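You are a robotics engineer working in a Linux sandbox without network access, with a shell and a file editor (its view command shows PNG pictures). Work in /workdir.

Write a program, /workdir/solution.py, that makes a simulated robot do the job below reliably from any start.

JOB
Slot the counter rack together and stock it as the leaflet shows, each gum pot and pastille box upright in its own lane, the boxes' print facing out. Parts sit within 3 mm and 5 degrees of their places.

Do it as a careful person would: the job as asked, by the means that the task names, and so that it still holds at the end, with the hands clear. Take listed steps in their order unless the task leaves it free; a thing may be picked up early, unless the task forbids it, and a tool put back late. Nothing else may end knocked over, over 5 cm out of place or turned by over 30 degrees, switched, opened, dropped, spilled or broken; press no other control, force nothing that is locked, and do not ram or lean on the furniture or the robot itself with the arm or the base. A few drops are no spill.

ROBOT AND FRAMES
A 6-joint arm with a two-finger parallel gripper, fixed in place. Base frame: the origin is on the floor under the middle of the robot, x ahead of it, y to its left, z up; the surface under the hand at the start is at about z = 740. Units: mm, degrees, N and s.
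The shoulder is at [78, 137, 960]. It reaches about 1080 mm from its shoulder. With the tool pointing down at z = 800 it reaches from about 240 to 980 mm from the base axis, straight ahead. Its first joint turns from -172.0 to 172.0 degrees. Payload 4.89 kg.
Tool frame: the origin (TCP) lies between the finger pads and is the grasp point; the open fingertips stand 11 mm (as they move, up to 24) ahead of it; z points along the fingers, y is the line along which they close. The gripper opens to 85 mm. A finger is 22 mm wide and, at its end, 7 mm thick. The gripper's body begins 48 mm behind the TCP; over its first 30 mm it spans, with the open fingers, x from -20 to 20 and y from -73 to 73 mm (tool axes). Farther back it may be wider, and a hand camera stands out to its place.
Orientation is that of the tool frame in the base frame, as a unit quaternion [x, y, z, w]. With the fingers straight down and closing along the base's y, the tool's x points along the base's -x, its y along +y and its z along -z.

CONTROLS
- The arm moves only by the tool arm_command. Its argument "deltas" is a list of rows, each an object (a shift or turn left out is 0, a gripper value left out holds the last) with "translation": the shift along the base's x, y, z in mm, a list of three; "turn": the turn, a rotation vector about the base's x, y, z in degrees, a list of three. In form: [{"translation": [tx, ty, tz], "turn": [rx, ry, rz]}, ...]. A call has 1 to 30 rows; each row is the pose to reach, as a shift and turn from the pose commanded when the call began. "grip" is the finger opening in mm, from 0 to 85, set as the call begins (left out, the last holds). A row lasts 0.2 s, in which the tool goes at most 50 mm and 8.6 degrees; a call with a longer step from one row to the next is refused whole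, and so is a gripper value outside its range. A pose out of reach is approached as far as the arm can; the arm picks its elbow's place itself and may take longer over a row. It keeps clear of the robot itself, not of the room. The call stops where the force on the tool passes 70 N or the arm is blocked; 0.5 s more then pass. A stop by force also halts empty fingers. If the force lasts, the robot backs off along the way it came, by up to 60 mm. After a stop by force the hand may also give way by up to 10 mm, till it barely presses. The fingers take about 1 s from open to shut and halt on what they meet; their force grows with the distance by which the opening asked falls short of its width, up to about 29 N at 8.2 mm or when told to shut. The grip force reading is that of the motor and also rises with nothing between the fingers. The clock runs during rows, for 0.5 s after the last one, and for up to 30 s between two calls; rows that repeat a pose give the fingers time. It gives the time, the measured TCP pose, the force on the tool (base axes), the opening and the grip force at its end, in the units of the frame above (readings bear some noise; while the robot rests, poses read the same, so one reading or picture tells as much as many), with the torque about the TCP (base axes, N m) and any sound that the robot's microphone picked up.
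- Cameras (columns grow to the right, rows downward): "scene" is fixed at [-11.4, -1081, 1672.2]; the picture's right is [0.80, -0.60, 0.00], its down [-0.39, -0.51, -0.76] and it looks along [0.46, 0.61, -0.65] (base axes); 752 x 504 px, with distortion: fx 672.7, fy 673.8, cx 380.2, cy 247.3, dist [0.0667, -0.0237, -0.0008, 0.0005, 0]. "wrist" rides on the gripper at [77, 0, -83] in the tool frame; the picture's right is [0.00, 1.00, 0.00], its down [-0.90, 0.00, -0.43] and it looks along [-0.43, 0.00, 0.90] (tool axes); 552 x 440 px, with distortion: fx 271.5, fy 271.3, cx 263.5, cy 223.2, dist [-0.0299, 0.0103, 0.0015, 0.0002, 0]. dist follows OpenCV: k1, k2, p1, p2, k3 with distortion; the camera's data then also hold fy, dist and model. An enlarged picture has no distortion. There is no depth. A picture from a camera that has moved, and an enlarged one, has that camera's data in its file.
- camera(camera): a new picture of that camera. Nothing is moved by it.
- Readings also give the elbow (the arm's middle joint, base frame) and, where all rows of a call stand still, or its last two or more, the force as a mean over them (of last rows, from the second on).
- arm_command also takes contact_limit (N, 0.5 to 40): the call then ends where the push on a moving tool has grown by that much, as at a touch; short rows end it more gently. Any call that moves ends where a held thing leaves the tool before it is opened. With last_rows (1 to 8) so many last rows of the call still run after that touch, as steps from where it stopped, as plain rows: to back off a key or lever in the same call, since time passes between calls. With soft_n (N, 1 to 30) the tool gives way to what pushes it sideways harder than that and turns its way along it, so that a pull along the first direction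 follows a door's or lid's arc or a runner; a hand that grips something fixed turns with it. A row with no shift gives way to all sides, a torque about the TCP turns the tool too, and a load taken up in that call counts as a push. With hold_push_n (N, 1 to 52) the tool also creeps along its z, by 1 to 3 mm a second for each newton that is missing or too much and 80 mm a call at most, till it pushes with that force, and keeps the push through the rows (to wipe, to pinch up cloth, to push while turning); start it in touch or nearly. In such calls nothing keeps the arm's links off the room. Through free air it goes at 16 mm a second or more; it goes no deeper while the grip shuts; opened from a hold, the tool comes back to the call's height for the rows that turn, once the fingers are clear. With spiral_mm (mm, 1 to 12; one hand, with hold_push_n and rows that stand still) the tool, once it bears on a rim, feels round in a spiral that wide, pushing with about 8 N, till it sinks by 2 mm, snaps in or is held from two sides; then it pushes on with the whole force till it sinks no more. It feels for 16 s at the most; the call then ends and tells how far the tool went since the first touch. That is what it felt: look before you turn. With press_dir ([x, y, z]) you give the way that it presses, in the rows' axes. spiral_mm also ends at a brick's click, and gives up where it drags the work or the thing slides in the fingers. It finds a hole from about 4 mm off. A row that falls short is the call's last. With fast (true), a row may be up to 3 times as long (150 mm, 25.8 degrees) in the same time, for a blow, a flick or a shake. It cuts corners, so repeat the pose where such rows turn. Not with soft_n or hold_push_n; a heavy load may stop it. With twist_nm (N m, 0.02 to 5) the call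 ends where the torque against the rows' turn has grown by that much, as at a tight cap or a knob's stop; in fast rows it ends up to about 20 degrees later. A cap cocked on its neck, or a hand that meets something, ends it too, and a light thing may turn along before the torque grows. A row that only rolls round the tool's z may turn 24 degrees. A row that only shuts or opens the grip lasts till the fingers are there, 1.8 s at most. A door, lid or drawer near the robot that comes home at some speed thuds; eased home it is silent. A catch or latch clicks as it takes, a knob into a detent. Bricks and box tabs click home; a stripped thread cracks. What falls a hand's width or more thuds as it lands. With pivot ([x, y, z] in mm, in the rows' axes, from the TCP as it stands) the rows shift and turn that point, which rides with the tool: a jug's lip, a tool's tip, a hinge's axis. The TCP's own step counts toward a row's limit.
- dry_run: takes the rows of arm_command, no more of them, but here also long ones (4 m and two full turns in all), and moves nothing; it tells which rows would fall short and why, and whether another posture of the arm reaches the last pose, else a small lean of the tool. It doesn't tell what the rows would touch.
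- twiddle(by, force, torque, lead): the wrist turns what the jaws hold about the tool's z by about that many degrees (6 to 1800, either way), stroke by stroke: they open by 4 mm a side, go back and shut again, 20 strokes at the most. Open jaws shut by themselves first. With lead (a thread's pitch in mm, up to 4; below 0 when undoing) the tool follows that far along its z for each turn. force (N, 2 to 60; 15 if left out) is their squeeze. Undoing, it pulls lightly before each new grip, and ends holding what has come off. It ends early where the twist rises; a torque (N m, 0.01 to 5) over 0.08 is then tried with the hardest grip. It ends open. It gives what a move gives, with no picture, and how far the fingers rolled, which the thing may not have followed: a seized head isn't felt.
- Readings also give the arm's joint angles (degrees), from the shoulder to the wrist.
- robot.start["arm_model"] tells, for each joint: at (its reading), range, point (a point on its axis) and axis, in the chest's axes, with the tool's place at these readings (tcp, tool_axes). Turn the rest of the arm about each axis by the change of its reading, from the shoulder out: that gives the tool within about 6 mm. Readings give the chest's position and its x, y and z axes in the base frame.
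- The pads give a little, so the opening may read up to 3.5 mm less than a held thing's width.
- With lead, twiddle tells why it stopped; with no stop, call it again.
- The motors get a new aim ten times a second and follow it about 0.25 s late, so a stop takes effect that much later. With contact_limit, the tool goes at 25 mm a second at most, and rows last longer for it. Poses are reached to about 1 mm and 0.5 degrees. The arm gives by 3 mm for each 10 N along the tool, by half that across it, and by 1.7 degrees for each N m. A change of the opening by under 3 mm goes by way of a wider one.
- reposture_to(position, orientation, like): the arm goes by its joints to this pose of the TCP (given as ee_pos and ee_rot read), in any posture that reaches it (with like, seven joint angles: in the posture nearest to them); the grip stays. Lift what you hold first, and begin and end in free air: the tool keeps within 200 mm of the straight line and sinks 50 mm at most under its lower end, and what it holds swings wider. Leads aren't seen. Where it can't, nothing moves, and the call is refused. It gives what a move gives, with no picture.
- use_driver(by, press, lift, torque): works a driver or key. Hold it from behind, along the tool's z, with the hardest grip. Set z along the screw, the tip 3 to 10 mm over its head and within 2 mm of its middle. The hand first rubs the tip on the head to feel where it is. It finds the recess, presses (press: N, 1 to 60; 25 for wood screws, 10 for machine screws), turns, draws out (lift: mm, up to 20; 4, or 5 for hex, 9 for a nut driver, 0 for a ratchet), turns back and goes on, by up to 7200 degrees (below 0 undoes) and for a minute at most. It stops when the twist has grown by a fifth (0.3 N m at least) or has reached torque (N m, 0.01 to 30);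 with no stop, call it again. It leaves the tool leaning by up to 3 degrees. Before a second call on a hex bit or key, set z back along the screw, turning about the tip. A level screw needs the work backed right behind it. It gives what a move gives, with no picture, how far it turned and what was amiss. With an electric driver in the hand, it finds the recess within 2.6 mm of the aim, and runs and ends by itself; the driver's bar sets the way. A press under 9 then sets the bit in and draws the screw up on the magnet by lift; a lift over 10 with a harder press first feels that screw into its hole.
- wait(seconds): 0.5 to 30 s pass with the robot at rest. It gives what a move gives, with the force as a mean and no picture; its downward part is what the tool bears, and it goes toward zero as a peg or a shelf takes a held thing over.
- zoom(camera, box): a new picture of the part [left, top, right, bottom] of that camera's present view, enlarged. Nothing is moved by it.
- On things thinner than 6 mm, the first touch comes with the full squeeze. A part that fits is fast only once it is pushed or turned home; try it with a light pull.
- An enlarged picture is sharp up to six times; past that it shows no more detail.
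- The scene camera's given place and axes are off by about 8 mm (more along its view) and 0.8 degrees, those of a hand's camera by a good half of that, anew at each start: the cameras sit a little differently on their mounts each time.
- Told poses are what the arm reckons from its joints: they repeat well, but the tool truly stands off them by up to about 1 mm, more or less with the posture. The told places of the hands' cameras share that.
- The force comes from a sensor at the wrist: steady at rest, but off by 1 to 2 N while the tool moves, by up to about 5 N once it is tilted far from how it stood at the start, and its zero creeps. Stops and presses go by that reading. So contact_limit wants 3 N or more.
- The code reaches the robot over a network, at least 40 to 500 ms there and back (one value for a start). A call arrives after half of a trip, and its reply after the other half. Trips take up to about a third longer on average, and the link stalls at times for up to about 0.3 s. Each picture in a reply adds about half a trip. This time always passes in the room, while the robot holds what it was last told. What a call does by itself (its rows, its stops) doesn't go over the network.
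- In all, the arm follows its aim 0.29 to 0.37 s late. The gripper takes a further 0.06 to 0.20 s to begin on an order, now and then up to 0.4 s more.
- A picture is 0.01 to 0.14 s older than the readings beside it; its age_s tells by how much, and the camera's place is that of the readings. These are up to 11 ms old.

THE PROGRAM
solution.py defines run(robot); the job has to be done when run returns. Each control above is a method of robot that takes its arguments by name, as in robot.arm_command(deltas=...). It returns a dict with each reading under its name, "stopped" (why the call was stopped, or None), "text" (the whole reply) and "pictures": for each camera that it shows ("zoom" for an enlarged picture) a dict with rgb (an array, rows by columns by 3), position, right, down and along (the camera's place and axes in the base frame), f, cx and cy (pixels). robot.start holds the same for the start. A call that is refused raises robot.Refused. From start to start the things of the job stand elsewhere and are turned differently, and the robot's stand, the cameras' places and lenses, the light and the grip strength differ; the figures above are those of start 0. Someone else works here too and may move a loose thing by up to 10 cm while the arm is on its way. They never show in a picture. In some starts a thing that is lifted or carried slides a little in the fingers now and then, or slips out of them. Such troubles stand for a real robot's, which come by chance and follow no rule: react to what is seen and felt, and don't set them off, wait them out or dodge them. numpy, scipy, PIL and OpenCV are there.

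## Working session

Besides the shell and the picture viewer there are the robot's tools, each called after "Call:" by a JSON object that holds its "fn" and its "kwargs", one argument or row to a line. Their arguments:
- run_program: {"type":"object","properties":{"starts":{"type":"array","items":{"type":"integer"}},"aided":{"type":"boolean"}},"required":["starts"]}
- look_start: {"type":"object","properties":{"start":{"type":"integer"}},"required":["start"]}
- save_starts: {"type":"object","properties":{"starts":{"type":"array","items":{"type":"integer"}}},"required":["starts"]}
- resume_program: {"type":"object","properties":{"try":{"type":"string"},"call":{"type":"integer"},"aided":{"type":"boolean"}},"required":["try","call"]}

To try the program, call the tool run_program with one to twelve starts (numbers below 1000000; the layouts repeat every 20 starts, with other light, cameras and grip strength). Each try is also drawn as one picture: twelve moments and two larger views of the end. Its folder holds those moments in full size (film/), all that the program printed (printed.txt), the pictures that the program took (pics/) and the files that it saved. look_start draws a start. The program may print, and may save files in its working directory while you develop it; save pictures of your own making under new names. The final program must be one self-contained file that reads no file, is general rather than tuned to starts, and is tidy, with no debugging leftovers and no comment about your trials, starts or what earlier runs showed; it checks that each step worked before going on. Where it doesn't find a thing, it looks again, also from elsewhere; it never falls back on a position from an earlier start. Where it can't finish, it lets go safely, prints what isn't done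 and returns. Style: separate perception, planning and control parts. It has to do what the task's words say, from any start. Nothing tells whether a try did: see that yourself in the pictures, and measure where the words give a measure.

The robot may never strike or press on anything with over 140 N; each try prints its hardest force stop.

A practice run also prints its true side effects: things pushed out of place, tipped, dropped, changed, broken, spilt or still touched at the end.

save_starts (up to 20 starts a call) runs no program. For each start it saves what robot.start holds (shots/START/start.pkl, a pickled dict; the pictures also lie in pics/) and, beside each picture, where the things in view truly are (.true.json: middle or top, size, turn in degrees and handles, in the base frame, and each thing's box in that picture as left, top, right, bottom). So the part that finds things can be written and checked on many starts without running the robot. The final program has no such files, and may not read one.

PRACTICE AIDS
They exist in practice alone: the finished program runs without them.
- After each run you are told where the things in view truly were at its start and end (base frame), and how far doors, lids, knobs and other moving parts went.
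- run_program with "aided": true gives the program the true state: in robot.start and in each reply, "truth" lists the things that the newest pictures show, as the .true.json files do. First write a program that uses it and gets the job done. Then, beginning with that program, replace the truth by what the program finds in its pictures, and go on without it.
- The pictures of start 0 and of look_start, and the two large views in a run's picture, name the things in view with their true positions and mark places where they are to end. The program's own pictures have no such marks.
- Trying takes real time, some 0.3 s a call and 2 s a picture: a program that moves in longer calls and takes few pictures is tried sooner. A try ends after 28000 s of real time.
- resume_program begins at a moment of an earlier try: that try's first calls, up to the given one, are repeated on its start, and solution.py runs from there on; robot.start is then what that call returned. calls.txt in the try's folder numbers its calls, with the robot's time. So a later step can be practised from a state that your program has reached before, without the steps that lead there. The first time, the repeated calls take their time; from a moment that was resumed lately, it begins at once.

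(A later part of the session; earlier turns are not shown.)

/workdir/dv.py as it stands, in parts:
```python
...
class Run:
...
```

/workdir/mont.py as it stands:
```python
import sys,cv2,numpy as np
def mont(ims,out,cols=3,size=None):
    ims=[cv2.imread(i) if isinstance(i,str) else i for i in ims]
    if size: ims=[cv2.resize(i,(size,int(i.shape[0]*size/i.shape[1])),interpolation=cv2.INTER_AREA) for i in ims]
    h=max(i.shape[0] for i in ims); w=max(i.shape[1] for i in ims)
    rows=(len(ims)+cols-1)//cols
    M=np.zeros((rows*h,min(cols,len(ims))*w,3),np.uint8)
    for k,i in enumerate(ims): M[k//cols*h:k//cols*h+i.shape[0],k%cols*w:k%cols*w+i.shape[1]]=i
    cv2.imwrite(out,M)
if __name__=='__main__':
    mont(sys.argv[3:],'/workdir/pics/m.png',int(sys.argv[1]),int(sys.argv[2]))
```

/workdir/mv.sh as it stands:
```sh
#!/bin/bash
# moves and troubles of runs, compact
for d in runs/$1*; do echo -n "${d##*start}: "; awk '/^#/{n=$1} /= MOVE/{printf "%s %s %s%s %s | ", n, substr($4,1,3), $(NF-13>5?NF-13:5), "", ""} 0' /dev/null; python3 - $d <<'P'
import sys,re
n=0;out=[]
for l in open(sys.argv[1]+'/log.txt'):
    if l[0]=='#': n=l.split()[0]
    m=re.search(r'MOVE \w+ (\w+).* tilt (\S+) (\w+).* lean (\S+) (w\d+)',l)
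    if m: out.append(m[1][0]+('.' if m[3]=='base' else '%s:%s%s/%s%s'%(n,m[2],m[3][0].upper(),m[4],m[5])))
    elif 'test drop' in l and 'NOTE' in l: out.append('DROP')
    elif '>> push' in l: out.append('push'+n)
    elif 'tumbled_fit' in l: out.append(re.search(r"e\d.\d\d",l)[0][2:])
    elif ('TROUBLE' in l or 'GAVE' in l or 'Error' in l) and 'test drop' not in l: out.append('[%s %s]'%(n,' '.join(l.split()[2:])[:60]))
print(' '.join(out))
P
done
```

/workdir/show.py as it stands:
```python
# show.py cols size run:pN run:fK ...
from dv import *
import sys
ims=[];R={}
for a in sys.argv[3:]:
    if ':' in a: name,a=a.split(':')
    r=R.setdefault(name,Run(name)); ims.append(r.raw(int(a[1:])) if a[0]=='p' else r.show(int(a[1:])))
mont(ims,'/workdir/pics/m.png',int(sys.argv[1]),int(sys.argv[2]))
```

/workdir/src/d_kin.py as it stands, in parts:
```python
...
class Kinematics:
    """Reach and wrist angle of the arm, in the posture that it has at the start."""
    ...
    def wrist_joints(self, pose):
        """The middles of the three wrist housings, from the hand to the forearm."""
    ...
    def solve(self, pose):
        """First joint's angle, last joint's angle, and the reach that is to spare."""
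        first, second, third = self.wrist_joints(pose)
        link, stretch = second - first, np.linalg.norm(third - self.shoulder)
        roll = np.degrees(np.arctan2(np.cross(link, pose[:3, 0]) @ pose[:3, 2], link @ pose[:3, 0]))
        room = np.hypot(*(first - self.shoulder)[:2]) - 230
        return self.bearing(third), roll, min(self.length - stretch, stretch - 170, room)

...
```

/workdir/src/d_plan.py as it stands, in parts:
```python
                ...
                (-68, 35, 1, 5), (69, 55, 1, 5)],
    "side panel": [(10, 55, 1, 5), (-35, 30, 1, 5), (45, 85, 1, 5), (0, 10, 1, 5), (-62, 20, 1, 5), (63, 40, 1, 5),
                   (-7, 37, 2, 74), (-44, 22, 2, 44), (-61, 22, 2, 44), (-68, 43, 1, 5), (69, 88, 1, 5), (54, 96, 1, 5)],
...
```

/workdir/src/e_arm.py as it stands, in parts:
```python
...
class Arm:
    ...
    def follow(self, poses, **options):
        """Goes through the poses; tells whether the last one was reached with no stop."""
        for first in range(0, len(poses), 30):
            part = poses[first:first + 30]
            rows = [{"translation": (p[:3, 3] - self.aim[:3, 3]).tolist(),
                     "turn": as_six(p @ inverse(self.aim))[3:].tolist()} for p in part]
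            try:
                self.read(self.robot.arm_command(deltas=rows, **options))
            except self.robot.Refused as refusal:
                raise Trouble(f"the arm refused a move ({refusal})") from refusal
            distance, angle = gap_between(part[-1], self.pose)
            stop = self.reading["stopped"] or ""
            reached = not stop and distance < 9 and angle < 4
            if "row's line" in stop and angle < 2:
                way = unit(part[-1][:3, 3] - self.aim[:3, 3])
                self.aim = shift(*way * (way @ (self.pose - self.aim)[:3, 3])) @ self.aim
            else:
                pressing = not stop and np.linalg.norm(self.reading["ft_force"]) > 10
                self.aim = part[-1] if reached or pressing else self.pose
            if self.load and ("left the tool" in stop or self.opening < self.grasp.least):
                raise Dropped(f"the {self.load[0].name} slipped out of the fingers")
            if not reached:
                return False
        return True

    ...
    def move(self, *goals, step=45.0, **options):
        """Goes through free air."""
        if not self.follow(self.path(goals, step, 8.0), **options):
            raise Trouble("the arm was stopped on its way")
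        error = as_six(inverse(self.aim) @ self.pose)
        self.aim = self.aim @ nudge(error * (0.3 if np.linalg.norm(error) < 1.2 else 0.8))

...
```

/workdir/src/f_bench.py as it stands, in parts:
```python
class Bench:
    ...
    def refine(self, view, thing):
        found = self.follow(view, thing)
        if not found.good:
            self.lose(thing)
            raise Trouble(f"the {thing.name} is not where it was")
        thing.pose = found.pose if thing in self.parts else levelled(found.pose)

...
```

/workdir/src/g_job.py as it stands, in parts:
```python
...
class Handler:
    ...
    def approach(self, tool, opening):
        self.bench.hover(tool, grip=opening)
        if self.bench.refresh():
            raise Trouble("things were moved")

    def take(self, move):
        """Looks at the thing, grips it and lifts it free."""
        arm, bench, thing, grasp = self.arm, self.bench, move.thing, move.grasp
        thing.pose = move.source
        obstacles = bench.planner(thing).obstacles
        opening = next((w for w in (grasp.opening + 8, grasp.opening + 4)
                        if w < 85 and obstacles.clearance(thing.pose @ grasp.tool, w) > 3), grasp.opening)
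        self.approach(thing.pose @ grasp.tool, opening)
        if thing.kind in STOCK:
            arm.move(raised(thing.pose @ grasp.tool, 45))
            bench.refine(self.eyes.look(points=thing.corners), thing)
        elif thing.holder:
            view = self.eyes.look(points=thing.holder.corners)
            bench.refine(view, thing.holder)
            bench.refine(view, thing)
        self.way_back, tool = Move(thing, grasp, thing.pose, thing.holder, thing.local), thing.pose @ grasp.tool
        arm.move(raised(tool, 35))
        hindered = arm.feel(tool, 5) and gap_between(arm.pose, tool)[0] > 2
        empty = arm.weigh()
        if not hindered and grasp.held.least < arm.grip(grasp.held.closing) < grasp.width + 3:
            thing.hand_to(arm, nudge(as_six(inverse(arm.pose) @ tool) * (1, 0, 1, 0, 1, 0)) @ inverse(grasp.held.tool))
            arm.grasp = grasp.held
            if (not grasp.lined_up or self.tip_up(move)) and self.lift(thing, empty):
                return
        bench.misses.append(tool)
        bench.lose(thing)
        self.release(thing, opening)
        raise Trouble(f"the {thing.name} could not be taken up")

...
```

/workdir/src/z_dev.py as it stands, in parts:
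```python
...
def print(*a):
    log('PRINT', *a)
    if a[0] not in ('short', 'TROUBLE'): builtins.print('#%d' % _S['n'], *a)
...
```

```bash
cd /workdir; ./mv.sh 038 | sed 's/the white //g; s/the teal //g; s/the yellow //g; s/could not be taken up/NT/g; s/slipped out of the fingers/SLIP/g; s/things were moved/MV/g; s/ is not where it was/ NW/g; s/side panel/sp/g; s/divider/d/g; s/the arm was stopped on its way/STOP/g'
```

```text
103: d. DROP .88 d#37:41>0P/3>38w14 [#161 insert d did not go in] .57 .63 .56 .41 .69 d#212:102>0P/53>50w5 [#220 take d NT] .45 .47 .38 .58 .59 .35 .44 .41 .68 .23 .44 .44 .41 .38 .37 .58 .79 .32 .39 .48 .56 .23 .49 .30 [#414 UP d was not found] d. [#435 take MV] [#454 UP the wood panel stand was not found] [#473 UP the wood panel stand was not found] r. DROP .94 r#494:100>90R/38>39w28 .84 r#522:90>0R/52>38w5 .98 r.
109: d. DROP .84 d. d. DROP .91 d. s. DROP .92 s#130:78>0P/35>55w18 .81 s. r. DROP .82 push#204 .85 r#220:90>90P/45>45w28 .85 r#251:90>0P/52>38w5 .92 r.
111: d. DROP .91 s#37:0>0N/0>0w5 d. d. DROP .87 d#112:41>0P/3>38w14 [#116 take MV] d#116:41>0P/13>28w11 [#124 take d NT] .89 d#134:41>0P/13>28w11 [#143 take d NT] .85 d#153:41>0P/13>28w11 [#161 take d NT] .89 d#171:41>90P/52>38w27 [#179 take d NT] .93 d#189:41>90P/45>45w27 [#193 take MV] d#193:41>0P/3>38w14 [#201 take d NT] .95 d#211:41>0P/13>28w11 [#219 take d NT] .91 d#229:41>0P/13>28w11 [#238 take d NT] .90 d#248:41>0P/13>28w11 [#257 take d NT] .87 d#267:41>90P/45>45w27 [#271 take MV] d#271:41>0P/13>28w11 [#279 take d NT] .93 d#289:41>0P/13>28w11 [#297 take d NT] .94 d#307:41>0P/13>28w11 [#316 take d NT] .87 d#326:41>90P/52>38w27 [#334 take d NT] [#334 UP d NT] .93 s. DROP .93 s#364:90>90N/20>20w44 .94 s#389:90>90P/38>52w74 [#396 take sp SLIP] .98 s#406:90>90P/38>52w74 [#434 press_home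 sp SLIP] .86 s#444:90>0P/35>55w18 [#566 insert sp did not go in] .89 s. r. DROP .98 r#640:90>90P/44>46w18 .76 r#711:90>0P/45>45w5 .97 r.
112: d. DROP .87 d. d. DROP .85 push#83 .92 push#99 .87 d#115:90>90P/45>45w61 .38 .79 d#160:90>90P/0>0w5 .67 d#186:90>0P/52>38w5 .95 d#213:180>90P/38>52w5 .80 d#245:90>0P/52>38w5 .91 d. s. DROP .79 push#316 .86 s#332:102>160P/32>49w18 .72 s#360:143>160P/0>17w5 .74 s#386:160>160P/1>0w5 .74 s#412:160>160P/1>0w5 .74 s#438:160>160P/1>0w5 .76 s#464:160>160P/0>0w5 .76 s#490:160>160P/1>0w5 .77 s#516:160>160P/0>0w5 .76 s#542:160>160P/1>0w5 .76 s#568:160>160P/0>0w5 .73 s#594:160>160P/1>0w5 .76 s#620:160>160P/0>0w5 .77 s#646:160>160P/0>0w5 .78 s#672:160>160P/1>0w5 .77 r. DROP .92 r.
114: d. DROP .84 b#37:0>0N/0>0w32 .99 [#49 take MV] push#49 .87 push#65 .90 push#81 .94 push#98 .93 d#114:90>90P/38>52w36 .88 d#141:90>0P/45>45w5 .90 d. d. .88 d#213:48>0P/10>38w14 [#225 take d NT] .91 d#235:90>90P/44>46w18 .92 d#268:90>0P/38>52w5 .92 d. s. DROP .88 s#341:55>90P/54>46w18 .68 s#368:90>0P/38>52w5 .79 s. [#416 take MV] s. r. DROP .96 r#460:130>90R/38>52w25 [#468 take rail NT] .85 r#478:180>90R/38>52w5 [#491 insert rail met something on its way] .60 push#510 .88 r#526:180>90R/38>52w5 .80 r#554:90>0R/38>52w5 .97 r.
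117: d. DROP .89 d#37:0>0P/20>20w5 d. d. DROP .90 d#100:90>90P/52>38w61 [#108 take STOP] .93 d#119:90>90P/52>38w61 [#127 take STOP] .94 d#138:90>90P/52>38w61 [#146 take STOP] .93 d#157:90>90P/52>38w61 [#165 take STOP] .92 d#176:90>90P/52>38w61 [#184 take STOP] .93 d#195:90>90P/52>38w61 [#203 take STOP] .93 d#214:90>90P/52>38w61 [#222 take STOP] .93 d#233:90>90P/52>38w61 [#241 take STOP] .93 d#252:90>90P/52>38w61 [#260 take STOP] .92 d#271:90>90P/52>38w61 [#279 take STOP] .94 d#290:90>90P/52>38w61 [#298 take STOP] .93 d#309:90>90P/52>38w61 [#317 take STOP] .92 d#328:90>90P/52>38w61 [#336 take STOP] .90 d#347:90>90P/52>38w61 [#355 take STOP] .93 d#366:90>90P/52>38w61 [#374 take STOP] [#374 UP STOP] .93 s. DROP .93 push#406 .15 .86 s#430:90>90N/20>20w44 .90 s#455:90>90P/38>52w44 .76 s#482:90>0P/45>45w5 .84 s. r. DROP .97 r.
```

```bash
cd /workdir && cat lg.sh; grep -A12 "^#106 " runs/038_start117/log.txt | grep -v "^    " | cut -c1-260 | head -6; grep "^#10[1-5] arm" runs/038_start117/log.txt | cut -c1-200;  echo; ./lg.sh 038_start111 112 124 150 | grep -v "^ fit\|zoom"; ./lg.sh 038_start111 138 143 150 | grep -v "^ fit\|zoom";  ./lg.sh 038_start111 197 201 150 | grep -v "^ fit\|zoom"; python3 show.py 3 480 038_start111:p107 p109 p111 p119 038_start117:p97 p107
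```

```text
#!/bin/bash
# lg.sh run from to
awk -v a=$2 -v b=$3 '/^#/{n=substr($1,2)+0} n>=a&&n<=b' runs/$1/log.txt | sed -E 's/ +/ /g; s/\[ /[/g; s/ \]/]/g; s/ j6 [-0-9.]+//; s/ t [0-9.]+//; s/true-est/T/; s/stopped in row/@/; s/ -?0\.( |\])/ 0\1/g; s/,//g; s/ tilt 0.0\.[0-9]//' | cut -c1-${4:-150}
#106 arm 5  t 270.3 [502.4, -134.0, 777.8] F [-0.3, 0.1, -1.0] w 66.0 0.1 j6 137.0 mean force: [-0.39, -0.09, -1.03]
#107 arm 1 {'grip': 65.5} t 271.3 [502.4, -134.0, 777.8] F [-0.5, -0.1, -1.0] w 66.0 0.1 j6 137.0 mean force: [-0.28, 0.09, -1.01]
#108 arm 5  t 272.8 [502.8, -134.5, 794.9] F [-0.3, 0.2, -1.3] w 66.0 0.1 j6 137.4 out of reach, approached as far as the arm can: row 3 (row 3: the arm would meet the robot's body; short by 13.0 mm and 3.0 degrees)
PRINT TROUBLE take the arm was stopped on its way
>> find white divider
#109 arm 30 {'grip': 85.0} t 279.6 [510.5, -142.7, 1064.0] F [0.3, -0.2, -0.4] w 85.2 0.0 j6 15.6 
#101 arm 30 {'grip': np.float64(65.5)} t 260.9 [495.8, -143.4, 941.3] F [-0.3, -0.1, -0.5] w 66.0 0.1 j6 89.9 
#102 arm 8 {'grip': np.float64(65.5)} t 263.4 [502.2, -134.2, 933.5] F [-0.1, 0.2, -0.9] w 66.0 0.1 j6 137.0 
#104 arm 6  t 266.4 [502.6, -133.7, 795.4] F [0.0, 0.0, -0.7] w 66.0 0.0 j6 137.0 
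#105 arm 9 {'cont': 5} t 268.4 [502.5, -134.0, 777.8] F [-0.5, 0.0, -1.3] w 66.0 0.1 j6 137.0 out of reach, approached as far as the arm can: row 6 (row 6: the arm would meet the robot's body; short b

 = tumbled_fit (array([603.35 0.19 755.73]) 41 'e0.87 c0.98')
 TUMBLE T [0.1 0.4 0.6] yaw -0.2 tilt 41/40.8
 = MOVE white divider tilt 41>0 panel stand lean 3>38 w14 [595. 18. 779.] [630. -69. 748.]
>> take white divider
#113 arm 9 {'grip': np.float64(26.7)} [611.8 49.4 933.0] F [-0.1 0.5 0.4] w 26.2 0.0 
>> find wood panel stand
#115 arm 9 {'grip': 85.0} [627.1 -22.0 1029.6] F [-0.6 0.5 -0.7] w 85.0 0.0 
 search63 wood panel stand [606. -15. 741.] e0.75 c0.86 T [0.4 -2.3 -1.2] yaw -0.1
 = refresh NOTE moved
PRINT TROUBLE take things were moved
 = MOVE white divider tilt 41>0 panel stand lean 13>28 w11 [595. 18. 779.] [629. -67. 748.]
>> take white divider
#117 arm 9 {'grip': np.float64(23.5)} [600.8 72.6 933.2] F [0.1 0.0 0.3] w 23.4 0.0 
 = refresh False
#119 arm 4 [609.4 54.8 850.7] F [-0.4 0.3 0.3] w 23.4 0.1 
#120 arm 10 {'cont': 5} [612.4 48.2 815.3] F [-0.8 -0.3 0.5] w 23.4 0.1 
#121 arm 5 [612.5 48.2 815.4] F [-0.7 -0.3 0.5] w 23.4 0.1 mean force: [-0.72 -0.2 0.48]
#122 arm 1 {'grip': 0.0} [612.4 48.3 815.3] F [-0.7 1.0 -0.5] w 16.4 22.9 mean force: [-0.74 0.8 0.06]
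#123 arm 1 {'grip': 23.5} [612.4 48.3 815.3] F [-0.2 0.2 0.7] w 23.1 0.1 mean force: [-0.56 0.54 0.34]
#124 arm 5 [608.5 57.2 860.6] F [-0.1 0.2 -0.3] w 23.1 0.0 
PRINT TROUBLE take the white divider could not be taken up
>> find white divider
#138 arm 4 [610.3 52.9 851.3] F [-0.5 0.0 0.5] w 23.4 0.0 
#139 arm 10 {'cont': 5} [612.6 45.7 815.6] F [0.6 0.4 0.2] w 23.4 0.0 
#140 arm 5 [612.6 45.8 815.6] F [0.6 0.8 0.2] w 23.4 0.0 mean force: [0.44 0.74 0.18]
#141 arm 1 {'grip': 0.0} [612.5 45.7 815.5] F [0.0 -0.2 -0.8] w 16.4 23.5 mean force: [-0.23 0.38 -0.24]
#142 arm 1 {'grip': 23.5} [612.5 45.7 815.5] F [0.2 0.0 0.0] w 23.1 0.0 mean force: [-0.19 0.04 -0.01]
#143 arm 5 [609.0 55.4 861.2] F [-0.2 0.3 0.3] w 23.1 0.1 
PRINT TROUBLE take the white divider could not be taken up
>> find white divider
#197 arm 10 {'cont': 5} [617.9 39.2 815.1] F [0.5 -0.2 0.0] w 27.3 0.0 
#198 arm 5 [617.9 39.1 815.2] F [0.5 0.5 0.4] w 27.3 0.1 mean force: [0.46 0.65 0.25]
#199 arm 1 {'grip': 0.0} [618.0 38.9 815.8] F [0.4 1.6 2.3] w 17.5 22.8 mean force: [0.35 0.84 1.83]
#200 arm 1 {'grip': 26.7} [618.0 39.0 815.9] F [-0.1 0.6 0.4] w 26.2 0.1 mean force: [0.16 0.68 0.61]
#201 arm 5 [616.0 40.8 860.1] F [-0.2 0.0 0.1] w 26.2 0.0 
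PRINT TROUBLE take the white divider could not be taken up
>> find white dividerTraceback (most recent call last):
  File "/workdir/show.py", line 7, in <module>
    r=R.setdefault(name,Run(name)); ims.append(r.raw(int(a[1:])) if a[0]=='p' else r.show(int(a[1:])))
                                               ~~~~~^^^^^^^^^^^^
  File "/workdir/dv.py", line 33, in raw
    def raw(s,n): return cv2.imread(s.pics[n]['file'])
                                    ~~~~~~^^^
KeyError: 119
```

```bash
cd /workdir && grep "^#105 " runs/038_start117/log.txt | cut -c100-; cat src/d_kin.py; python3 show.py 4 400 038_start111:p107 p109 p111 038_start117:p97
```

```text
f reach, approached as far as the arm can: row 6 (row 6: the arm would meet the robot's body; short by 7.0 mm and 0.0 degrees)
# ================================================================ planning

DOWN = turn(y=180)


class Kinematics:
    """Reach and wrist angle of the arm, in the posture that it has at the start."""

    ROLL_LIMIT = 166.0

    def __init__(self, start):
        model = start["arm_model"]
        points, axes = np.array(model["point"]), np.array(model["axis"])
        across = axes[1]

        def span(a, b):
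            return np.linalg.norm(np.cross(points[b] - points[a], across))

        self.shoulder = points[0] + start["chest position"]
        self.length = span(1, 3) + span(3, 4)
        self.sideways = (points[5] - points[0]) @ across
        self.wrist = abs((points[6] - points[5]) @ axes[5])
        self.hand = (np.array(model["tcp"]) - points[5]) @ axes[6]

    def wrist_joints(self, pose):
        """The middles of the three wrist housings, from the hand to the forearm."""
        first = pose[:3, 3] - self.hand * pose[:3, 2]
        x, y, _ = first - self.shoulder
        swing = np.arctan2(y, x) - np.arcsin(min(1.0, self.sideways / np.hypot(x, y)))
        left = np.array([-np.sin(swing), np.cos(swing), 0])
        second = first - self.wrist * unit(np.cross(pose[:3, 2], left))
        return np.array([first, second, second - self.sideways * left])

    def solve(self, pose):
        """First joint's angle, last joint's angle, and the reach that is to spare."""
        first, second, third = self.wrist_joints(pose)
        link, stretch = second - first, np.linalg.norm(third - self.shoulder)
        roll = np.degrees(np.arctan2(np.cross(link, pose[:3, 0]) @ pose[:3, 2], link @ pose[:3, 0]))
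        room = np.hypot(*(first - self.shoulder)[:2]) - 230
        return self.bearing(third), roll, min(self.length - stretch, stretch - 170, room)

    def reaches(self, pose, spare=8.0):
        _, roll, margin = self.solve(pose)
        return abs(roll) <= self.ROLL_LIMIT and margin >= spare

    def bearing(self, point):
        return np.degrees(np.arctan2(point[1] - self.shoulder[1], point[0] - self.shoulder[0]))

    def leaned(self, pose):
        """The pose with the fingers leaning outward as little as brings it within reach."""
        bearing = np.radians(self.bearing(pose[:3, 3]))
        for lean in range(0, 62, 2):
            result = turn(lean * np.sin(bearing), -lean * np.cos(bearing)) @ pose
            result[:3, 3] = pose[:3, 3]
            if self.solve(result)[2] >= 8.0:
                return result
        return pose

    def line(self, start, goal, step, angle):
        """Poses from start to goal, turning the way round that the last joint allows."""
        def split(pose):
            axis = np.cross([0, 0, -1], pose[:3, 2])
            lean = unit(axis) * np.degrees(np.arctan2(np.linalg.norm(axis), -pose[2, 2]))
            return lean, yaw_of(turn(*-lean) @ pose @ DOWN)

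        (lean0, yaw0), (lean1, yaw1) = split(start), split(goal)
        (swing0, roll0, _), (swing1, roll1, _) = self.solve(start), self.solve(goal)
        allowed = swing1 - swing0 - roll1 + roll0
        spin = allowed + wrap(yaw1 - yaw0 - allowed)
        way = goal[:3, 3] - start[:3, 3]
        count = int(max(np.linalg.norm(way) / step, (abs(spin) + np.linalg.norm(lean1 - lean0)) / angle))
        speeds = np.array([1 / 3, 2 / 3] + [1] * (count - 1) + [2 / 3, 1 / 3] if count else [1.0])
        return [shift(*(start[:3, 3] + s * way)) @ turn(*(lean0 + s * (lean1 - lean0))) @ turn(z=yaw0 + s * spin) @ DOWN
                for s in speeds.cumsum() / speeds.sum()]
```

View /workdir/pics/m.png

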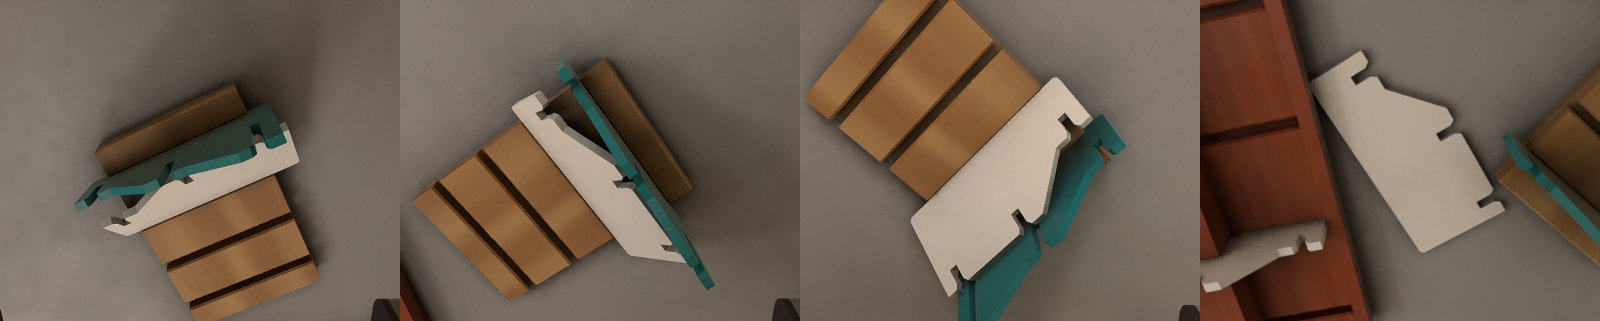

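```bash
cd /workdir
python3 - <<'E'
from dv import *
R=Run('038_start117'); K=Kinematics(pickle.load(open('shots/117/start.pkl','rb')))
tool=R.pics[103]['tool']; tool[2,3]=778; print(tool, K.wrist_joints(tool), K.shoulder, K.solve(tool), K.length, K.hand, K.wrist)
E
grep -l "would meet" runs/*/log.txt; grep -h "out of reach" runs/0[2-3]*/log.txt | sed -E 's/.*row [0-9]+: ([^;]*);.*/\1/' | sort | uniq -c; ./lg.sh 038_start111 448 490 170 | grep -v "zoom\|follow\|refit" | cut -c1-150 | head -60
```

```text
[[   0.62    0.01    0.79  502.03]
 [   0.     -1.      0.01 -134.07]
 [   0.79   -0.     -0.62  778.  ]
 [   0.      0.      0.      1.  ]] [[ 311.41 -135.82  927.25]
 [ 265.97  -67.55  870.03]
 [ 154.45 -141.77  870.03]] [ 60.1   0.  960. ] (np.float64(-56.356069550195095), np.float64(136.89854189333505), np.float64(22.602969470477973)) 816.9745739379183 242.10484 99.9949
runs/029_start103/log.txt
runs/038_start117/log.txt
      1 joint 3 at its end (1 is at the shoulder)
     74 the arm would meet the robot's body
#448 arm 10 {'cont': 5} [660.1 -25.3 793.2] F [2.3 1.2 1.4] w 22.0 0.0 
#449 arm 5 [660.1 -25.2 793.3] F [2.2 0.8 1.1] w 22.0 0.1 mean force: [2.46 1.05 1.18]
#450 arm 1 {'grip': 0.0} [660.3 -25.3 794.6] F [2.4 1.3 4.0] w 13.6 22.4 mean force: [2.45 0.99 2.75]
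>> tip_up teal side panel
#451 arm 24 {'cont': 12} [644.7 -111.4 855.2] F [1.4 0.9 0.2] w 5.2 20.6 
#452 arm 5 {'cont': 12} [644.2 -111.1 869.2] F [0.9 1.0 -0.3] w 5.2 21.6 
#453 arm 5 [644.1 -111.1 869.0] F [0.6 1.0 -1.0] w 5.2 20.6 mean force: [0.71 1.01 -0.64]
>> put teal side panel
#454 arm 20 [651.2 -72.6 998.9] F [-1.1 0.8 -2.0] w 5.2 20.6 
 = refresh False
>> insert teal side panel
#456 arm 25 {'cont': 6} [650.5 -72.1 883.5] F [-1.0 1.5 -0.8] w 5.2 20.4 
>> look_close teal side panel
 fit155 look_close teal side panel [-0.26 -0.58 0 0.02 0 -0.28] e0.75 c0.68 T [-0.6 -1. 0.9] yaw -1.3 tilt 4/0.1
#458 arm 9 [647.3 -73.2 876.4] F [0.0 1.1 -1.2] w 5.2 21.1 mean force: [-0.25 1.09 -1.07]
>> sink teal side panel
#459 arm 25 {'cont': 4} [647.4 -73.3 855.5] F [-0.8 1.1 -0.5] w 5.2 21.4 @ 15: TOUCH
#460 arm 5 [647.4 -73.6 855.2] F [-0.9 1.1 4.9] w 5.2 21.7 mean force: [-1.45 1.06 4.88]
#461 arm 8 [647.2 -73.0 858.1] F [-1.2 0.6 -1.6] w 5.2 20.7 mean force: [-0.71 0.49 -1.9]
>> look_close teal side panel
 fit158 look_close teal side panel [-0.01 0.08 0 0.02 0 0.13] e0.70 c0.72 T [-1.3 -0.8 1.] yaw -0.9 tilt 3/0.2
#463 arm 16 {'cont': 4} [647.3 -73.5 855.4] F [-0.8 0.2 -0.4] w 4.9 20.4 @ 6: TOUCH
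#464 arm 8 [646.7 -73.3 854.8] F [-1.8 -1.0 10.0] w 5.2 20.8 mean force: [-2.32 -0.58 9.96]
#465 arm 8 [646.3 -74.0 855.2] F [-0.2 1.2 -0.6] w 4.9 21.0 mean force: [-0.45 1.88 -0.2]
#466 arm 14 {'cont': 4} [646.1 -74.2 855.2] F [0.0 1.5 -0.7] w 4.9 21.2 @ 4: TOUCH
#467 arm 8 [645.7 -75.1 854.1] F [-3.2 -0.7 14.3] w 4.9 20.5 mean force: [-3.05 -0.51 14.32]
>> gauge teal side panel
#468 arm 7 [645.8 -68.0 875.7] F [-1.2 0.6 -1.7] w 4.9 20.6 
#469 arm 17 {'cont': 4} [645.4 -67.6 854.6] F [0.2 0.5 -0.3] w 4.9 20.8 @ 16: TOUCH
>> press_home
#470 arm 10 [644.7 -69.5 852.4] F [-4.8 0.2 24.7] w 4.9 20.9 mean force: [-5.36 0.07 24.51]
#471 arm 5 [645.0 -69.1 850.5] F [-2.6 -0.2 25.0] w 4.9 20.8 mean force: [-2.81 0.17 24.78]
#472 arm 9 [645.5 -68.5 851.0] F [-1.0 1.4 0.3] w 4.9 20.4 mean force: [-0.43 1.25 0.41]
#473 arm 4 [645.7 -68.3 865.7] F [-0.5 0.8 -1.8] w 4.9 20.4 
#474 arm 6 {'cont': 6} [646.7 -73.1 881.1] F [0.2 1.2 -1.8] w 4.9 20.9 
>> look_close teal side panel
 fit161 look_close teal side panel [0.22 0.31 0 0. 0 0.14] e0.78 c0.68 T [0.1 -0.1 0.4] yaw 0.3 tilt 1/0.1
#476 arm 8 [647.3 -72.8 873.0] F [-0.6 0.6 -1.2] w 4.9 20.8 mean force: [-1.04 0.78 -1.34]
>> sink teal side panel
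#477 arm 25 {'cont': 4} [647.0 -72.5 851.2] F [-0.8 0.8 0.4] w 4.9 20.9 @ 16: TOUCH
#478 arm 5 [646.8 -72.8 850.9] F [-1.2 0.6 6.2] w 4.9 20.7 mean force: [-1.35 0.71 6.08]
#479 arm 8 [647.7 -72.1 853.8] F [0.1 0.9 -1.1] w 4.9 20.6 mean force: [-0.32 1.13 -1.31]
>> look_close teal side panel
 fit164 look_close teal side panel [-0. 0.01 0 0. 0 -0.04] e0.79 c0.71 T [-0.2 -0.1 0.6] yaw -0.2 tilt 1/0.1
#481 arm 15 {'cont': 4} [647.2 -71.9 850.9] F [-0.1 0.5 -0.2] w 4.9 21.0 @ 6: TOUCH
#482 arm 8 [646.5 -73.0 850.5] F [-1.8 1.6 10.0] w 5.2 20.7 mean force: [-1.77 1.39 10.08]
#483 arm 9 [646.1 -71.1 853.7] F [-1.3 0.8 -1.8] w 4.9 21.8 mean force: [-0.74 1.0 -1.95]
#484 arm 15 {'cont': 4} [646.2 -70.9 850.8] F [-0.3 0.8 -0.6] w 4.9 20.9 @ 6: TOUCH
#485 arm 8 [646.8 -71.8 850.3] F [-3.8 1.3 15.5] w 5.2 20.9 mean force: [-3.9 1.15 15.24]
#486 arm 8 [645.6 -70.3 850.8] F [-0.3 1.2 0.0] w 4.9 21.0 mean force: [-0.28 1.22 0.25]
#487 arm 13 {'cont': 4} [645.3 -70.5 850.9] F [-0.6 0.7 0.2] w 4.9 20.8 @ 4: TOUCH
#488 arm 8 [645.1 -71.1 850.3] F [-2.9 1.3 15.8] w 5.2 21.2 mean force: [-3.25 1.23 15.87]
#489 arm 8 [644.6 -70.4 850.5] F [0.2 0.8 2.0] w 4.9 21.2 mean force: [0.12 0.29 1.9]
#490 arm 13 {'cont': 4} [644.4 -70.6 850.5] F [-0.8 0.5 -0.8] w 4.9 21.0 @ 4: TOUCH
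```

```bash
cd /workdir && ./lg.sh 038_start111 400 480 170 | grep "panel stand" | cut -c1-150 | head -20; echo; ./lg.sh 038_start103 37 70 170 | grep -v "zoom\|follow\|base" | cut -c1-140 | head -60;  python3 show.py 4 400 038_start111:p475 f160 038_start103:p51 p56
```

```text
 = MOVE teal side panel tilt 90>90 panel stand lean 38>52 w74 [576. -407. 743.] [586. -96. 813.]
 fit142 refit wood panel stand [2.3 -0.5 0.27 0.03 0 0.16] e0.56 c0.88 T [-2.3 -5.4 -0.3] yaw -1.6
 fit143 refit wood panel stand [2.53 -0.4 0.26 0.03 0 0.39] e0.58 c0.87 T [-2.6 -5.4 -0.3] yaw -1.8
 fit144 both_views wood panel stand [-0.17 -1.14 0 0. 0 -0.] e0.24 c0.70 T [-2.2 -4.2 -0.3] yaw -1.5
 fit146 refit wood panel stand [0.04 -0.25 0.33 0.04 -0.02 -0.06] e0.62 c0.95 T [-2.3 -5.1 -0.6] yaw -1.5
 fit147 refit wood panel stand [-0.13 -0.4 0.36 0.04 -0.04 -0.25] e0.63 c0.95 T [-2.1 -5. -0.6] yaw -1.3
 fit148 both_views wood panel stand [-0.52 -1.4 0 0. 0 -0.] e0.23 c0.59 T [-1.8 -3.7 -0.6] yaw -1.5
 = MOVE teal side panel tilt 90>0 panel stand lean 35>55 w18 [611. -15. 795.] [632. -79. 749.]
 fit153 refit wood panel stand [-3.04 0.1 0.05 0.04 0.03 -0.81] e0.50 c0.95 T [0.6 -6.3 -0.6] yaw -0.7
 fit154 refit wood panel stand [-3.54 0.9 0.02 0 -0.01 -1.7] e0.57 c0.98 T [0.9 -7.2 -0.6] yaw 0.2
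 fit156 refit wood panel stand [0.05 -0.99 -0.05 0.01 0.01 -0.34] e0.42 c0.95 T [0.9 -5.4 -0.6] yaw -0.3
 fit157 refit wood panel stand [0.17 -5.21 0.09 0 -0.03 0.99] e0.41 c0.91 T [2.3 -1.4 -0.7] yaw -1.7
 fit159 refit wood panel stand [0.46 0.48 0.07 0.02 0 -0.36] e0.55 c0.94 T [1. -7. -0.7] yaw -0.3
 fit160 refit wood panel stand [0.44 1.02 0 -0. -0.01 -0.71] e0.54 c0.96 T [0.9 -7.5 -0.7] yaw 0.0
 fit162 refit wood panel stand [0.08 -0.49 -0.08 -0.02 0 -0.11] e0.38 c0.95 T [1.1 -6.5 -0.6] yaw -0.2
 fit163 refit wood panel stand [0.66 -5.98 0.07 -0.01 -0.04 1.29] e0.44 c0.92 T [2.4 -1.2 -0.8] yaw -1.6

 = tumbled_fit (array([577.15 111.61 755.74]) 41 'e0.88 c0.96')
 TUMBLE T [-0.4 0.6 -0.3] yaw -0.0 tilt 41/40.8
 = MOVE white divider tilt 41>0 panel stand lean 3>38 w14 [583. 92. 779.] [586. 113. 748.]
>> take white divider
#38 arm 30 {'grip': np.float64(26.7)} [612.5 77.3 936.1] F [0.7 -0.4 0.2] w 27.2 0.0 
#39 arm 3 {'grip': np.float64(26.7)} [615.1 79.0 932.8] F [0.6 0.0 0.6] w 26.8 0.0 
 fit35 refit wood panel stand [0.44 0.23 -0.16 -0.01 -0.06 -0.02] e0.61 c0.69 T [0.3 0.6 0.1] yaw 0.0
 fit36 refit wood panel stand [0.44 0.23 -0.16 -0.01 -0.06 -0.02] e0.61 c0.69 T [0.3 0.6 0.1] yaw -0.0
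 = refresh False
#41 arm 4 [613.9 83.4 849.6] F [0.5 -0.7 0.2] w 26.8 0.1 
#42 arm 9 {'cont': 5} [613.0 85.2 815.7] F [0.5 0.1 0.6] w 26.8 0.0 
#43 arm 5 [613.1 85.2 815.9] F [0.4 -0.1 0.6] w 26.8 0.1 mean force: [0.41 -0.05 0.59]
#44 arm 1 {'grip': 0.0} [613.1 85.2 816.1] F [0.4 0.0 0.8] w 16.8 21.9 mean force: [0.47 0.03 0.69]
>> tip_up white divider
#45 arm 24 {'cont': 12} [604.4 119.2 839.8] F [0.5 -0.1 -0.8] w 10.0 21.6 
#46 arm 5 {'cont': 12} [604.2 119.2 853.6] F [0.5 -0.1 -0.7] w 10.0 21.2 
#47 arm 5 [604.2 119.2 853.5] F [0.3 -0.2 -0.7] w 10.0 21.7 mean force: [0.39 -0.17 -0.73]
>> put white divider
#48 arm 30 [559.4 105.1 977.8] F [0.7 -0.4 -0.8] w 10.0 21.7 
 fit38 refit wood panel stand [-0.19 -0.42 0.01 -0.01 -0.01 0.15] e0.10 c0.34 T [1.1 -13.5 -0.1] yaw -0.2
 fit39 refit wood panel stand [2.21 -5.64 0.01 0 -0.01 -1.66] e0.13 c0.50 T [0.5 -7.8 -0.1] yaw 1.6
 = refresh False
>> insert white divider
#50 arm 26 {'cont': 6} [559.7 105.6 862.6] F [0.3 -0.5 -0.3] w 10.0 21.7 
>> look_close white divider
 fit42 refit wood panel stand [-0.38 0.55 0 -0. 0 0.03] e0.07 c0.39 T [1. -14.4 -0.1] yaw -0.0
 fit43 refit wood panel stand [1.46 -6.04 0.01 0 -0.01 0.16] e0.10 c0.48 T [1. -7.6 -0.1] yaw -0.2
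 fit44 look_close white divider [-0.64 2.78 0 -0.01 0 0.25] e0.38 c0.49 T [0.1 -0.7 1.9] yaw -0.2 tilt 1/0.1
#52 arm 8 [559.6 105.5 854.8] F [0.0 -0.2 -0.4] w 10.0 22.0 mean force: [0.23 -0.04 -0.45]
>> sink white divider
#53 arm 25 {'cont': 4} [559.5 105.7 831.1] F [0.3 -0.4 0.8] w 10.0 21.8 @ 16: TOUCH
#54 arm 5 [559.9 105.7 830.9] F [-0.1 0.1 7.7] w 10.0 21.6 mean force: [-0.09 0.08 7.62]
#55 arm 8 [559.7 105.7 833.8] F [0.1 -0.2 -0.6] w 10.0 21.5 mean force: [0.06 -0.04 -0.52]
>> look_close white divider
 fit45 refit wood panel stand [0.02 -1.35 0 -0. 0 0.05] e0.08 c0.40 T [0.9 -13.5 -0.1] yaw -0.1
 fit46 refit wood panel stand [1.15 -5.06 0.01 0 0.01 0.01] e0.11 c0.47 T [0.8 -9.6 -0.1] yaw -0.0
 fit47 look_close white divider [-0.96 -0.44 0 -0. 0 -0.07] e0.09 c0.11 T [0.4 2.5 2.4] yaw 0.1
#57 arm 14 {'cont': 4} [559.9 105.5 830.9] F [0.3 -0.1 1.2] w 10.0 21.7 @ 6: TOUCH
#58 arm 8 [560.4 105.4 830.6] F [-0.8 0.2 12.5] w 10.0 22.1 mean force: [-0.68 0.27 12.57]
#59 arm 9 [559.6 103.9 833.7] F [0.3 0.0 -1.0] w 10.0 21.6 mean force: [0.35 0.06 -0.82]
#60 arm 14 {'cont': 4} [559.5 103.8 830.8] F [0.4 -0.3 0.6] w 10.0 22.3 @ 5: TOUCH
#61 arm 8 [559.8 103.7 830.6] F [-3.1 0.0 17.8] w 10.0 22.1 mean force: [-3.18 -0.08 17.92]
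>> gauge white divider
#62 arm 7 [562.1 97.1 854.1] F [0.4 0.1 -0.2] w 10.0 21.5 
#63 arm 17 {'cont': 4} [561.6 97.3 830.5] F [0.4 -0.2 1.0] w 10.0 21.6 @ 17: TOUCH
>> press_home
#64 arm 10 [562.3 97.5 825.7] F [-1.5 -0.3 20.4] w 10.0 21.4 mean force: [-1.66 -0.24 20.45]
#65 arm 8 [562.8 97.5 824.2] F [-3.2 -0.4 28.3] w 10.0 21.5 mean force: [-3.61 -0.62 28.29]
#66 arm 9 [561.7 97.6 824.5] F [0.5 -0.2 1.1] w 10.0 21.9 mean force: [0.42 -0.3 0.89]
#67 arm 4 [561.2 97.4 839.1] F [0.3 0.0 -0.4] w 10.0 22.0 
#68 arm 6 {'cont': 6} [559.2 105.1 854.7] F [0.3 -0.2 -0.7] w 10.0 21.1 
>> look_close white divider
 fit48 refit wood panel stand [0.07 0.48 0 0. 0 0.03] e0.08 c0.39 T [0.3 -15.2 -0.1] yaw -0.1
 fit49 refit wood panel stand [1.88 -5.89 -0.01 0 -0. 0.12] e0.11 c0.49 T [0.3 -8.6 -0.1] yaw -0.1
 fit50 look_close white divider [0.5 -0.26 0 -0.01 0 -0.22] e0.14 c0.11 T [-0.3 2.7 0.2] yaw 0.3
#70 arm 8 [559.3 105.0 846.2] F [-0.2 0.0 -0.4] w 10.0 21.6 mean force: [0.02 -0.01 -0.43]
>> sink white divider
```

```bash
cd /workdir
./lg.sh 038_start114 37 114 170 | grep "panel stand\|>> push\|cont\|tumbled" | grep -v refit | cut -c1-130 | head -30; ./lg.sh 038_start114 37 114 170 | grep "refit wood panel" | cut -c1-130 | awk 'NR%2'; python3 show.py 3 500 038_start114:p34 p46 p62 p78 p95 p111
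```

```text
 = tumbled_fit (array([497.26 -165.69 749.31]) 80 'e0.84 c0.91')
 = tumbled_fit (array([579.48 -93.91 755.66]) 90 'e0.99 c0.84')
>> push
#52 arm 30 {'cont': 4} [413.6 -159.6 792.3] F [-0.4 -0.8 0.6] w 0.0 27.5 
#53 arm 5 {'cont': 4} [413.3 -159.4 773.3] F [-0.7 -0.6 -0.2] w 0.0 27.1 
#54 arm 13 {'cont': 4} [463.5 -146.1 773.0] F [0.0 -1.1 -0.4] w 0.0 27.2 
 = tumbled_fit (array([521.07 -167.52 743.2]) 91 'e0.87 c0.92')
>> push
#68 arm 30 {'cont': 4} [434.7 -151.8 790.7] F [-0.5 -1.1 -0.4] w 0.0 24.0 
#69 arm 6 {'cont': 4} [434.2 -151.5 765.4] F [-0.6 -0.8 -0.2] w 0.0 24.5 
#70 arm 13 {'cont': 4} [485.1 -138.1 765.3] F [-0.3 -1.1 -0.4] w 0.0 24.1 
 = tumbled_fit (array([557.88 -162.47 743.17]) 91 'e0.90 c0.97')
>> push
#84 arm 30 {'cont': 4} [473.9 -132.2 790.7] F [-0.9 -1.1 -0.4] w 0.0 27.4 
#85 arm 6 {'cont': 4} [473.9 -132.3 765.6] F [-0.4 -1.4 -0.1] w 0.0 27.7 
#86 arm 30 {'cont': 4} [616.1 -131.9 765.6] F [-1.1 -1.1 -0.3] w 0.0 27.7 
#87 arm 3 {'cont': 4} [625.9 -132.0 766.0] F [-0.6 -0.8 -0.4] w 0.0 27.2 
 = tumbled_fit (array([697.16 -163.3  742.66]) 91 'e0.94 c0.98')
>> push
#101 arm 30 {'cont': 4} [611.9 -138.6 790.5] F [-0.3 -0.7 -0.2] w 0.0 24.4 
#102 arm 6 {'cont': 4} [611.7 -138.3 765.7] F [-1.0 -0.9 -0.6] w 0.0 24.5 
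#103 arm 13 {'cont': 4} [663.5 -134.8 765.5] F [-1.2 -0.9 -0.2] w 0.0 24.0 
 = tumbled_fit (array([736.32 -159.49 742.86]) 90 'e0.93 c1.00')
 = MOVE white divider tilt 90>90 panel stand lean 38>52 w36 [734. -129. 743.] [418. -76. 813.]
 fit40 refit wood panel stand [0.24 -0.3 0.12 0.02 0.03 0.05] e0.86 c0.90 T [0.1 0.2 0.2] yaw 0.3
 fit45 refit wood panel stand [0.1 -0.41 0.04 0.05 0.03 0.07] e0.82 c0.88 T [0.3 0.2 0.2] yaw 0.3
```

View /workdir/pics/m.png

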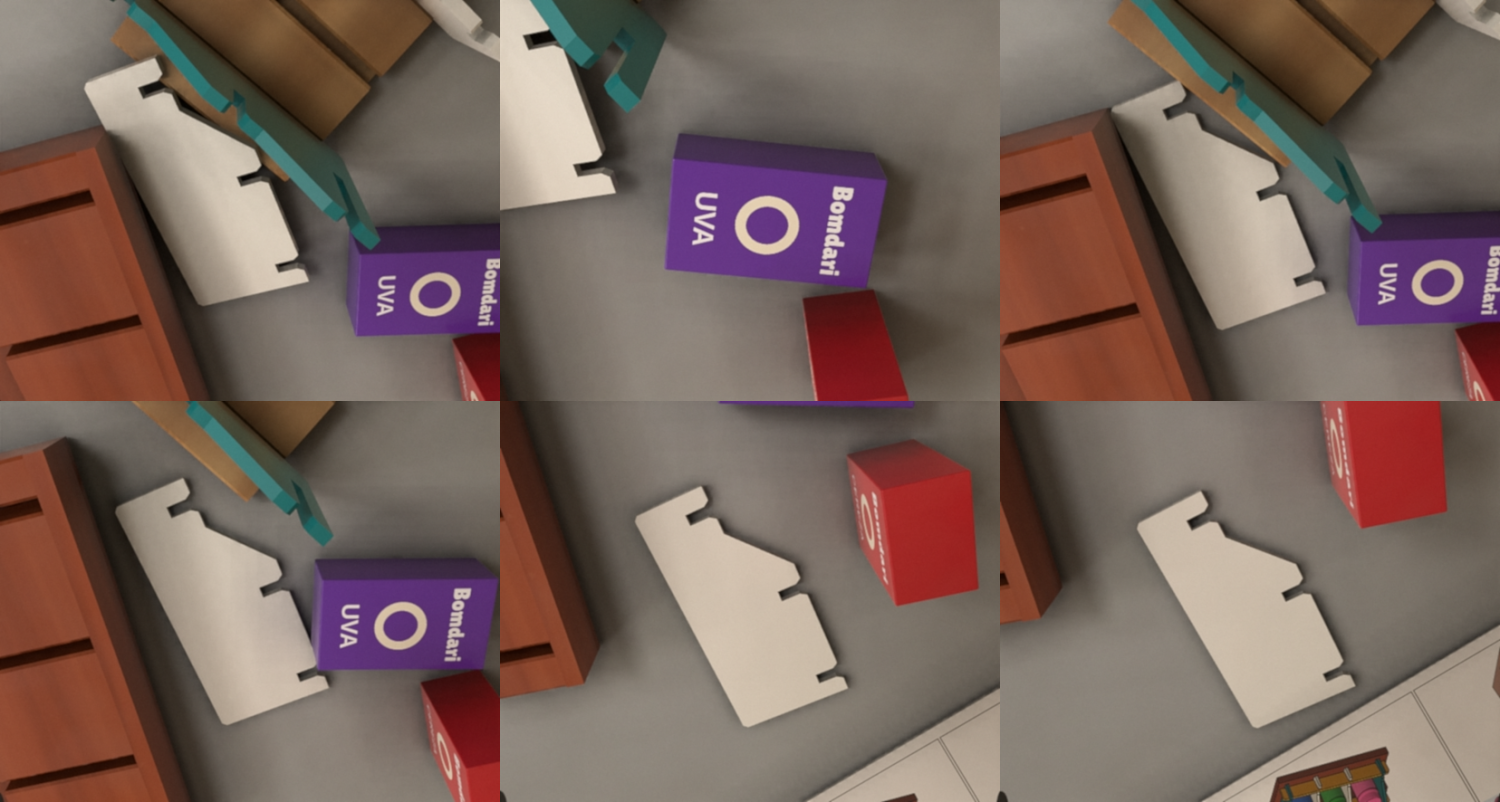

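```bash
cd /workdir && awk '/^#/{n=$1} /wood panel stand/&&/fit|search/{print n,$0}' runs/038_start114/log.txt | sed -E 's/ +/ /g; s/wood panel stand//; s/tilt.*//; s/true-est/T/' | awk '!/refit/||NR%2' | sed -E 's/refit +\[[^]]*\]/r/' | tail -22 | cut -c1-100;  ./lg.sh 038_start114 484 500 150 | grep -v "^ fit\|zoom"; ./lg.sh 038_start114 38 40 150 | head
```

```text
#299 fit115 r e0.47 c0.71 T [0.3 0.1 0.1] yaw -0.1 
#299 search117  [464. -55. 739.] e0.21 c0.84 T [ 0.2 -24.4 0.6] yaw -0.4 
#322 fit127 r e0.47 c0.81 T [-0.7 -0.3 0. ] yaw -0.2 
#322 search128  [464. -53. 739.] e0.15 c0.81 T [ -0.4 -26.9 0.6] yaw 0.0 
#323 fit131 r e0.50 c0.84 T [-0.2 -0. -0. ] yaw -0.3 
#352 fit141 r e0.33 c0.79 T [ 0.8 -0.9 -0. ] yaw -0.4 
#352 search143  [464. -55. 740.] e0.34 c0.88 T [ 0.8 -24.8 -0. ] yaw -0.3 
#354 fit146 r e0.38 c0.80 T [ 0.5 -0.5 0. ] yaw -0.3 
#370 fit150 r e0.36 c0.75 T [ 0.5 -1. 0. ] yaw -0.3 
#370 search151  [464. -55. 740.] e0.33 c0.85 T [ 0.4 -25.2 0.2] yaw -0.3 
#381 fit158 r e0.21 c0.81 T [-0.1 -0.5 -0. ] yaw -0.3 
#397 fit162 r e0.32 c0.80 T [ 0.2 -0.7 0. ] yaw -0.4 
#397 search164  [459. -42. 740.] e0.63 c0.68 T [-0.1 38.3 0.3] yaw -0.6 
#399 search166  [468. -66. 740.] e0.36 c0.81 T [ 0.6 -12.6 0.2] yaw -0.4 
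#400 search167  [467. -53. 736.] e0.35 c0.57 T [ -2.4 -26.3 3.1] yaw 0.6 
#403 search169  [466. -51. 735.] e0.34 c0.58 T [ -2.9 -27.5 4.2] yaw 0.0 
#406 search171  [467. -52. 736.] e0.34 c0.59 T [ -3. -27.3 4. ] yaw -0.0 
#408 search172  [464. -56. 741.] e0.29 c0.83 T [ 0.7 -23.5 -0.8] yaw -0.2 
#409 search173  [467. -53. 736.] e0.35 c0.57 T [ -2.5 -26.3 3.1] yaw 0.3 
#412 search174  [474. -50. 740.] e0.24 c0.76 T [ -6.1 -27.3 0.4] yaw 9.7 
#413 search175  [467. -52. 736.] e0.34 c0.57 T [ -2.6 -26.5 3.3] yaw 0.3 
#416 search176  [ 499. -148. 740.] e0.33 c0.69 T [ 4.2 74.2 0.5] yaw -3.9 
#484 arm 5 [572.7 -365.1 767.0] F [-0.7 0.8 -0.7] w 9.6 0.1 mean force: [-0.8 1.02 -0.82]
#485 arm 1 {'grip': 0.0} [572.7 -365.1 767.0] F [-0.4 1.0 -0.7] w 4.7 31.3 mean force: [-0.58 0.88 -0.83]
#486 arm 5 {'cont': 12} [572.8 -365.0 780.2] F [-0.8 0.8 -1.2] w 4.7 30.9 
#487 arm 5 [572.7 -365.0 780.1] F [-0.8 0.8 -1.3] w 4.7 31.5 mean force: [-0.7 0.88 -1.35]
>> put yellow rail
#488 arm 30 [591.7 -400.2 1067.0] F [-1.0 1.5 -1.0] w 4.7 31.0 
#489 arm 6 [596.6 -409.3 1066.9] F [-1.4 1.9 -1.1] w 4.7 31.6 
 = refresh False
>> insert yellow rail
#491 arm 30 {'cont': 6} [596.9 -409.0 987.0] F [-0.8 1.4 1.0] w 4.7 30.9 @ 20: TOUCH
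PRINT TROUBLE insert the yellow rail met something on its way
>> put_back
>> put yellow rail
#492 arm 30 [573.2 -366.0 1067.0] F [-0.8 1.2 -1.2] w 4.7 31.5 
#493 arm 1 [572.4 -365.9 1066.8] F [-0.6 1.1 -1.0] w 4.7 30.7 
 = refresh False
>> insert yellow rail
#495 arm 30 {'cont': 6} [572.9 -365.9 925.0] F [-0.3 1.3 -1.3] w 4.7 31.2 
#496 arm 25 {'cont': 6} [573.3 -365.7 807.5] F [-0.6 1.4 -0.2] w 4.7 30.9 
#497 arm 9 [573.2 -365.5 799.2] F [-0.6 1.9 -0.4] w 4.7 31.8 mean force: [-0.4 1.8 -0.58]
>> sink yellow rail
#498 arm 25 {'cont': 4} [573.0 -365.7 770.5] F [-0.4 1.3 -0.1] w 4.7 31.3 @ 20: TOUCH
#499 arm 1 {'grip': 9.5} [573.1 -365.7 770.6] F [-0.5 1.6 -0.2] w 9.9 0.1 mean force: [-0.46 1.35 -0.37]
#500 arm 5 [572.8 -365.3 815.0] F [-0.3 1.5 -0.8] w 9.9 0.1 
>> find yellow rail
#38 arm 12 {'grip': 44.5} [572.0 -109.3 933.2] F [0.3 -1.0 -0.6] w 44.7 0.1 
#39 zoom wrist [0 0 552 440]
 fit32 refit brown base [-0.39 -0.51 0.02 -0.04 0.01 -0.04] e0.93 c0.99 T [0.5 0.1 0.3] yaw 0.5
 fit33 follow white divider [-0.19 -0.5 0 -0. 0 -0.1] e0.90 c0.95 T [0.3 -0.1 0.4] yaw -0.1 tilt 79/80.2
 fit34 follow purple box [0.17 1.57 0 -0. 0 -1.11] e0.04 c0.10 T [0.1 55.9 -23.2] yaw 0.9 tilt 90/0.0
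 fit35 follow red box [0.41 0.21 0 0. 0 -0.41] e0.87 c0.97 T [-0.4 0.5 0.8] yaw -0.4
>> find purple box
#40 arm 6 {'grip': 85.0} [589.5 -117.2 1080.2] F [-0.1 -0.7 -0.4] w 84.8 0.1 
```

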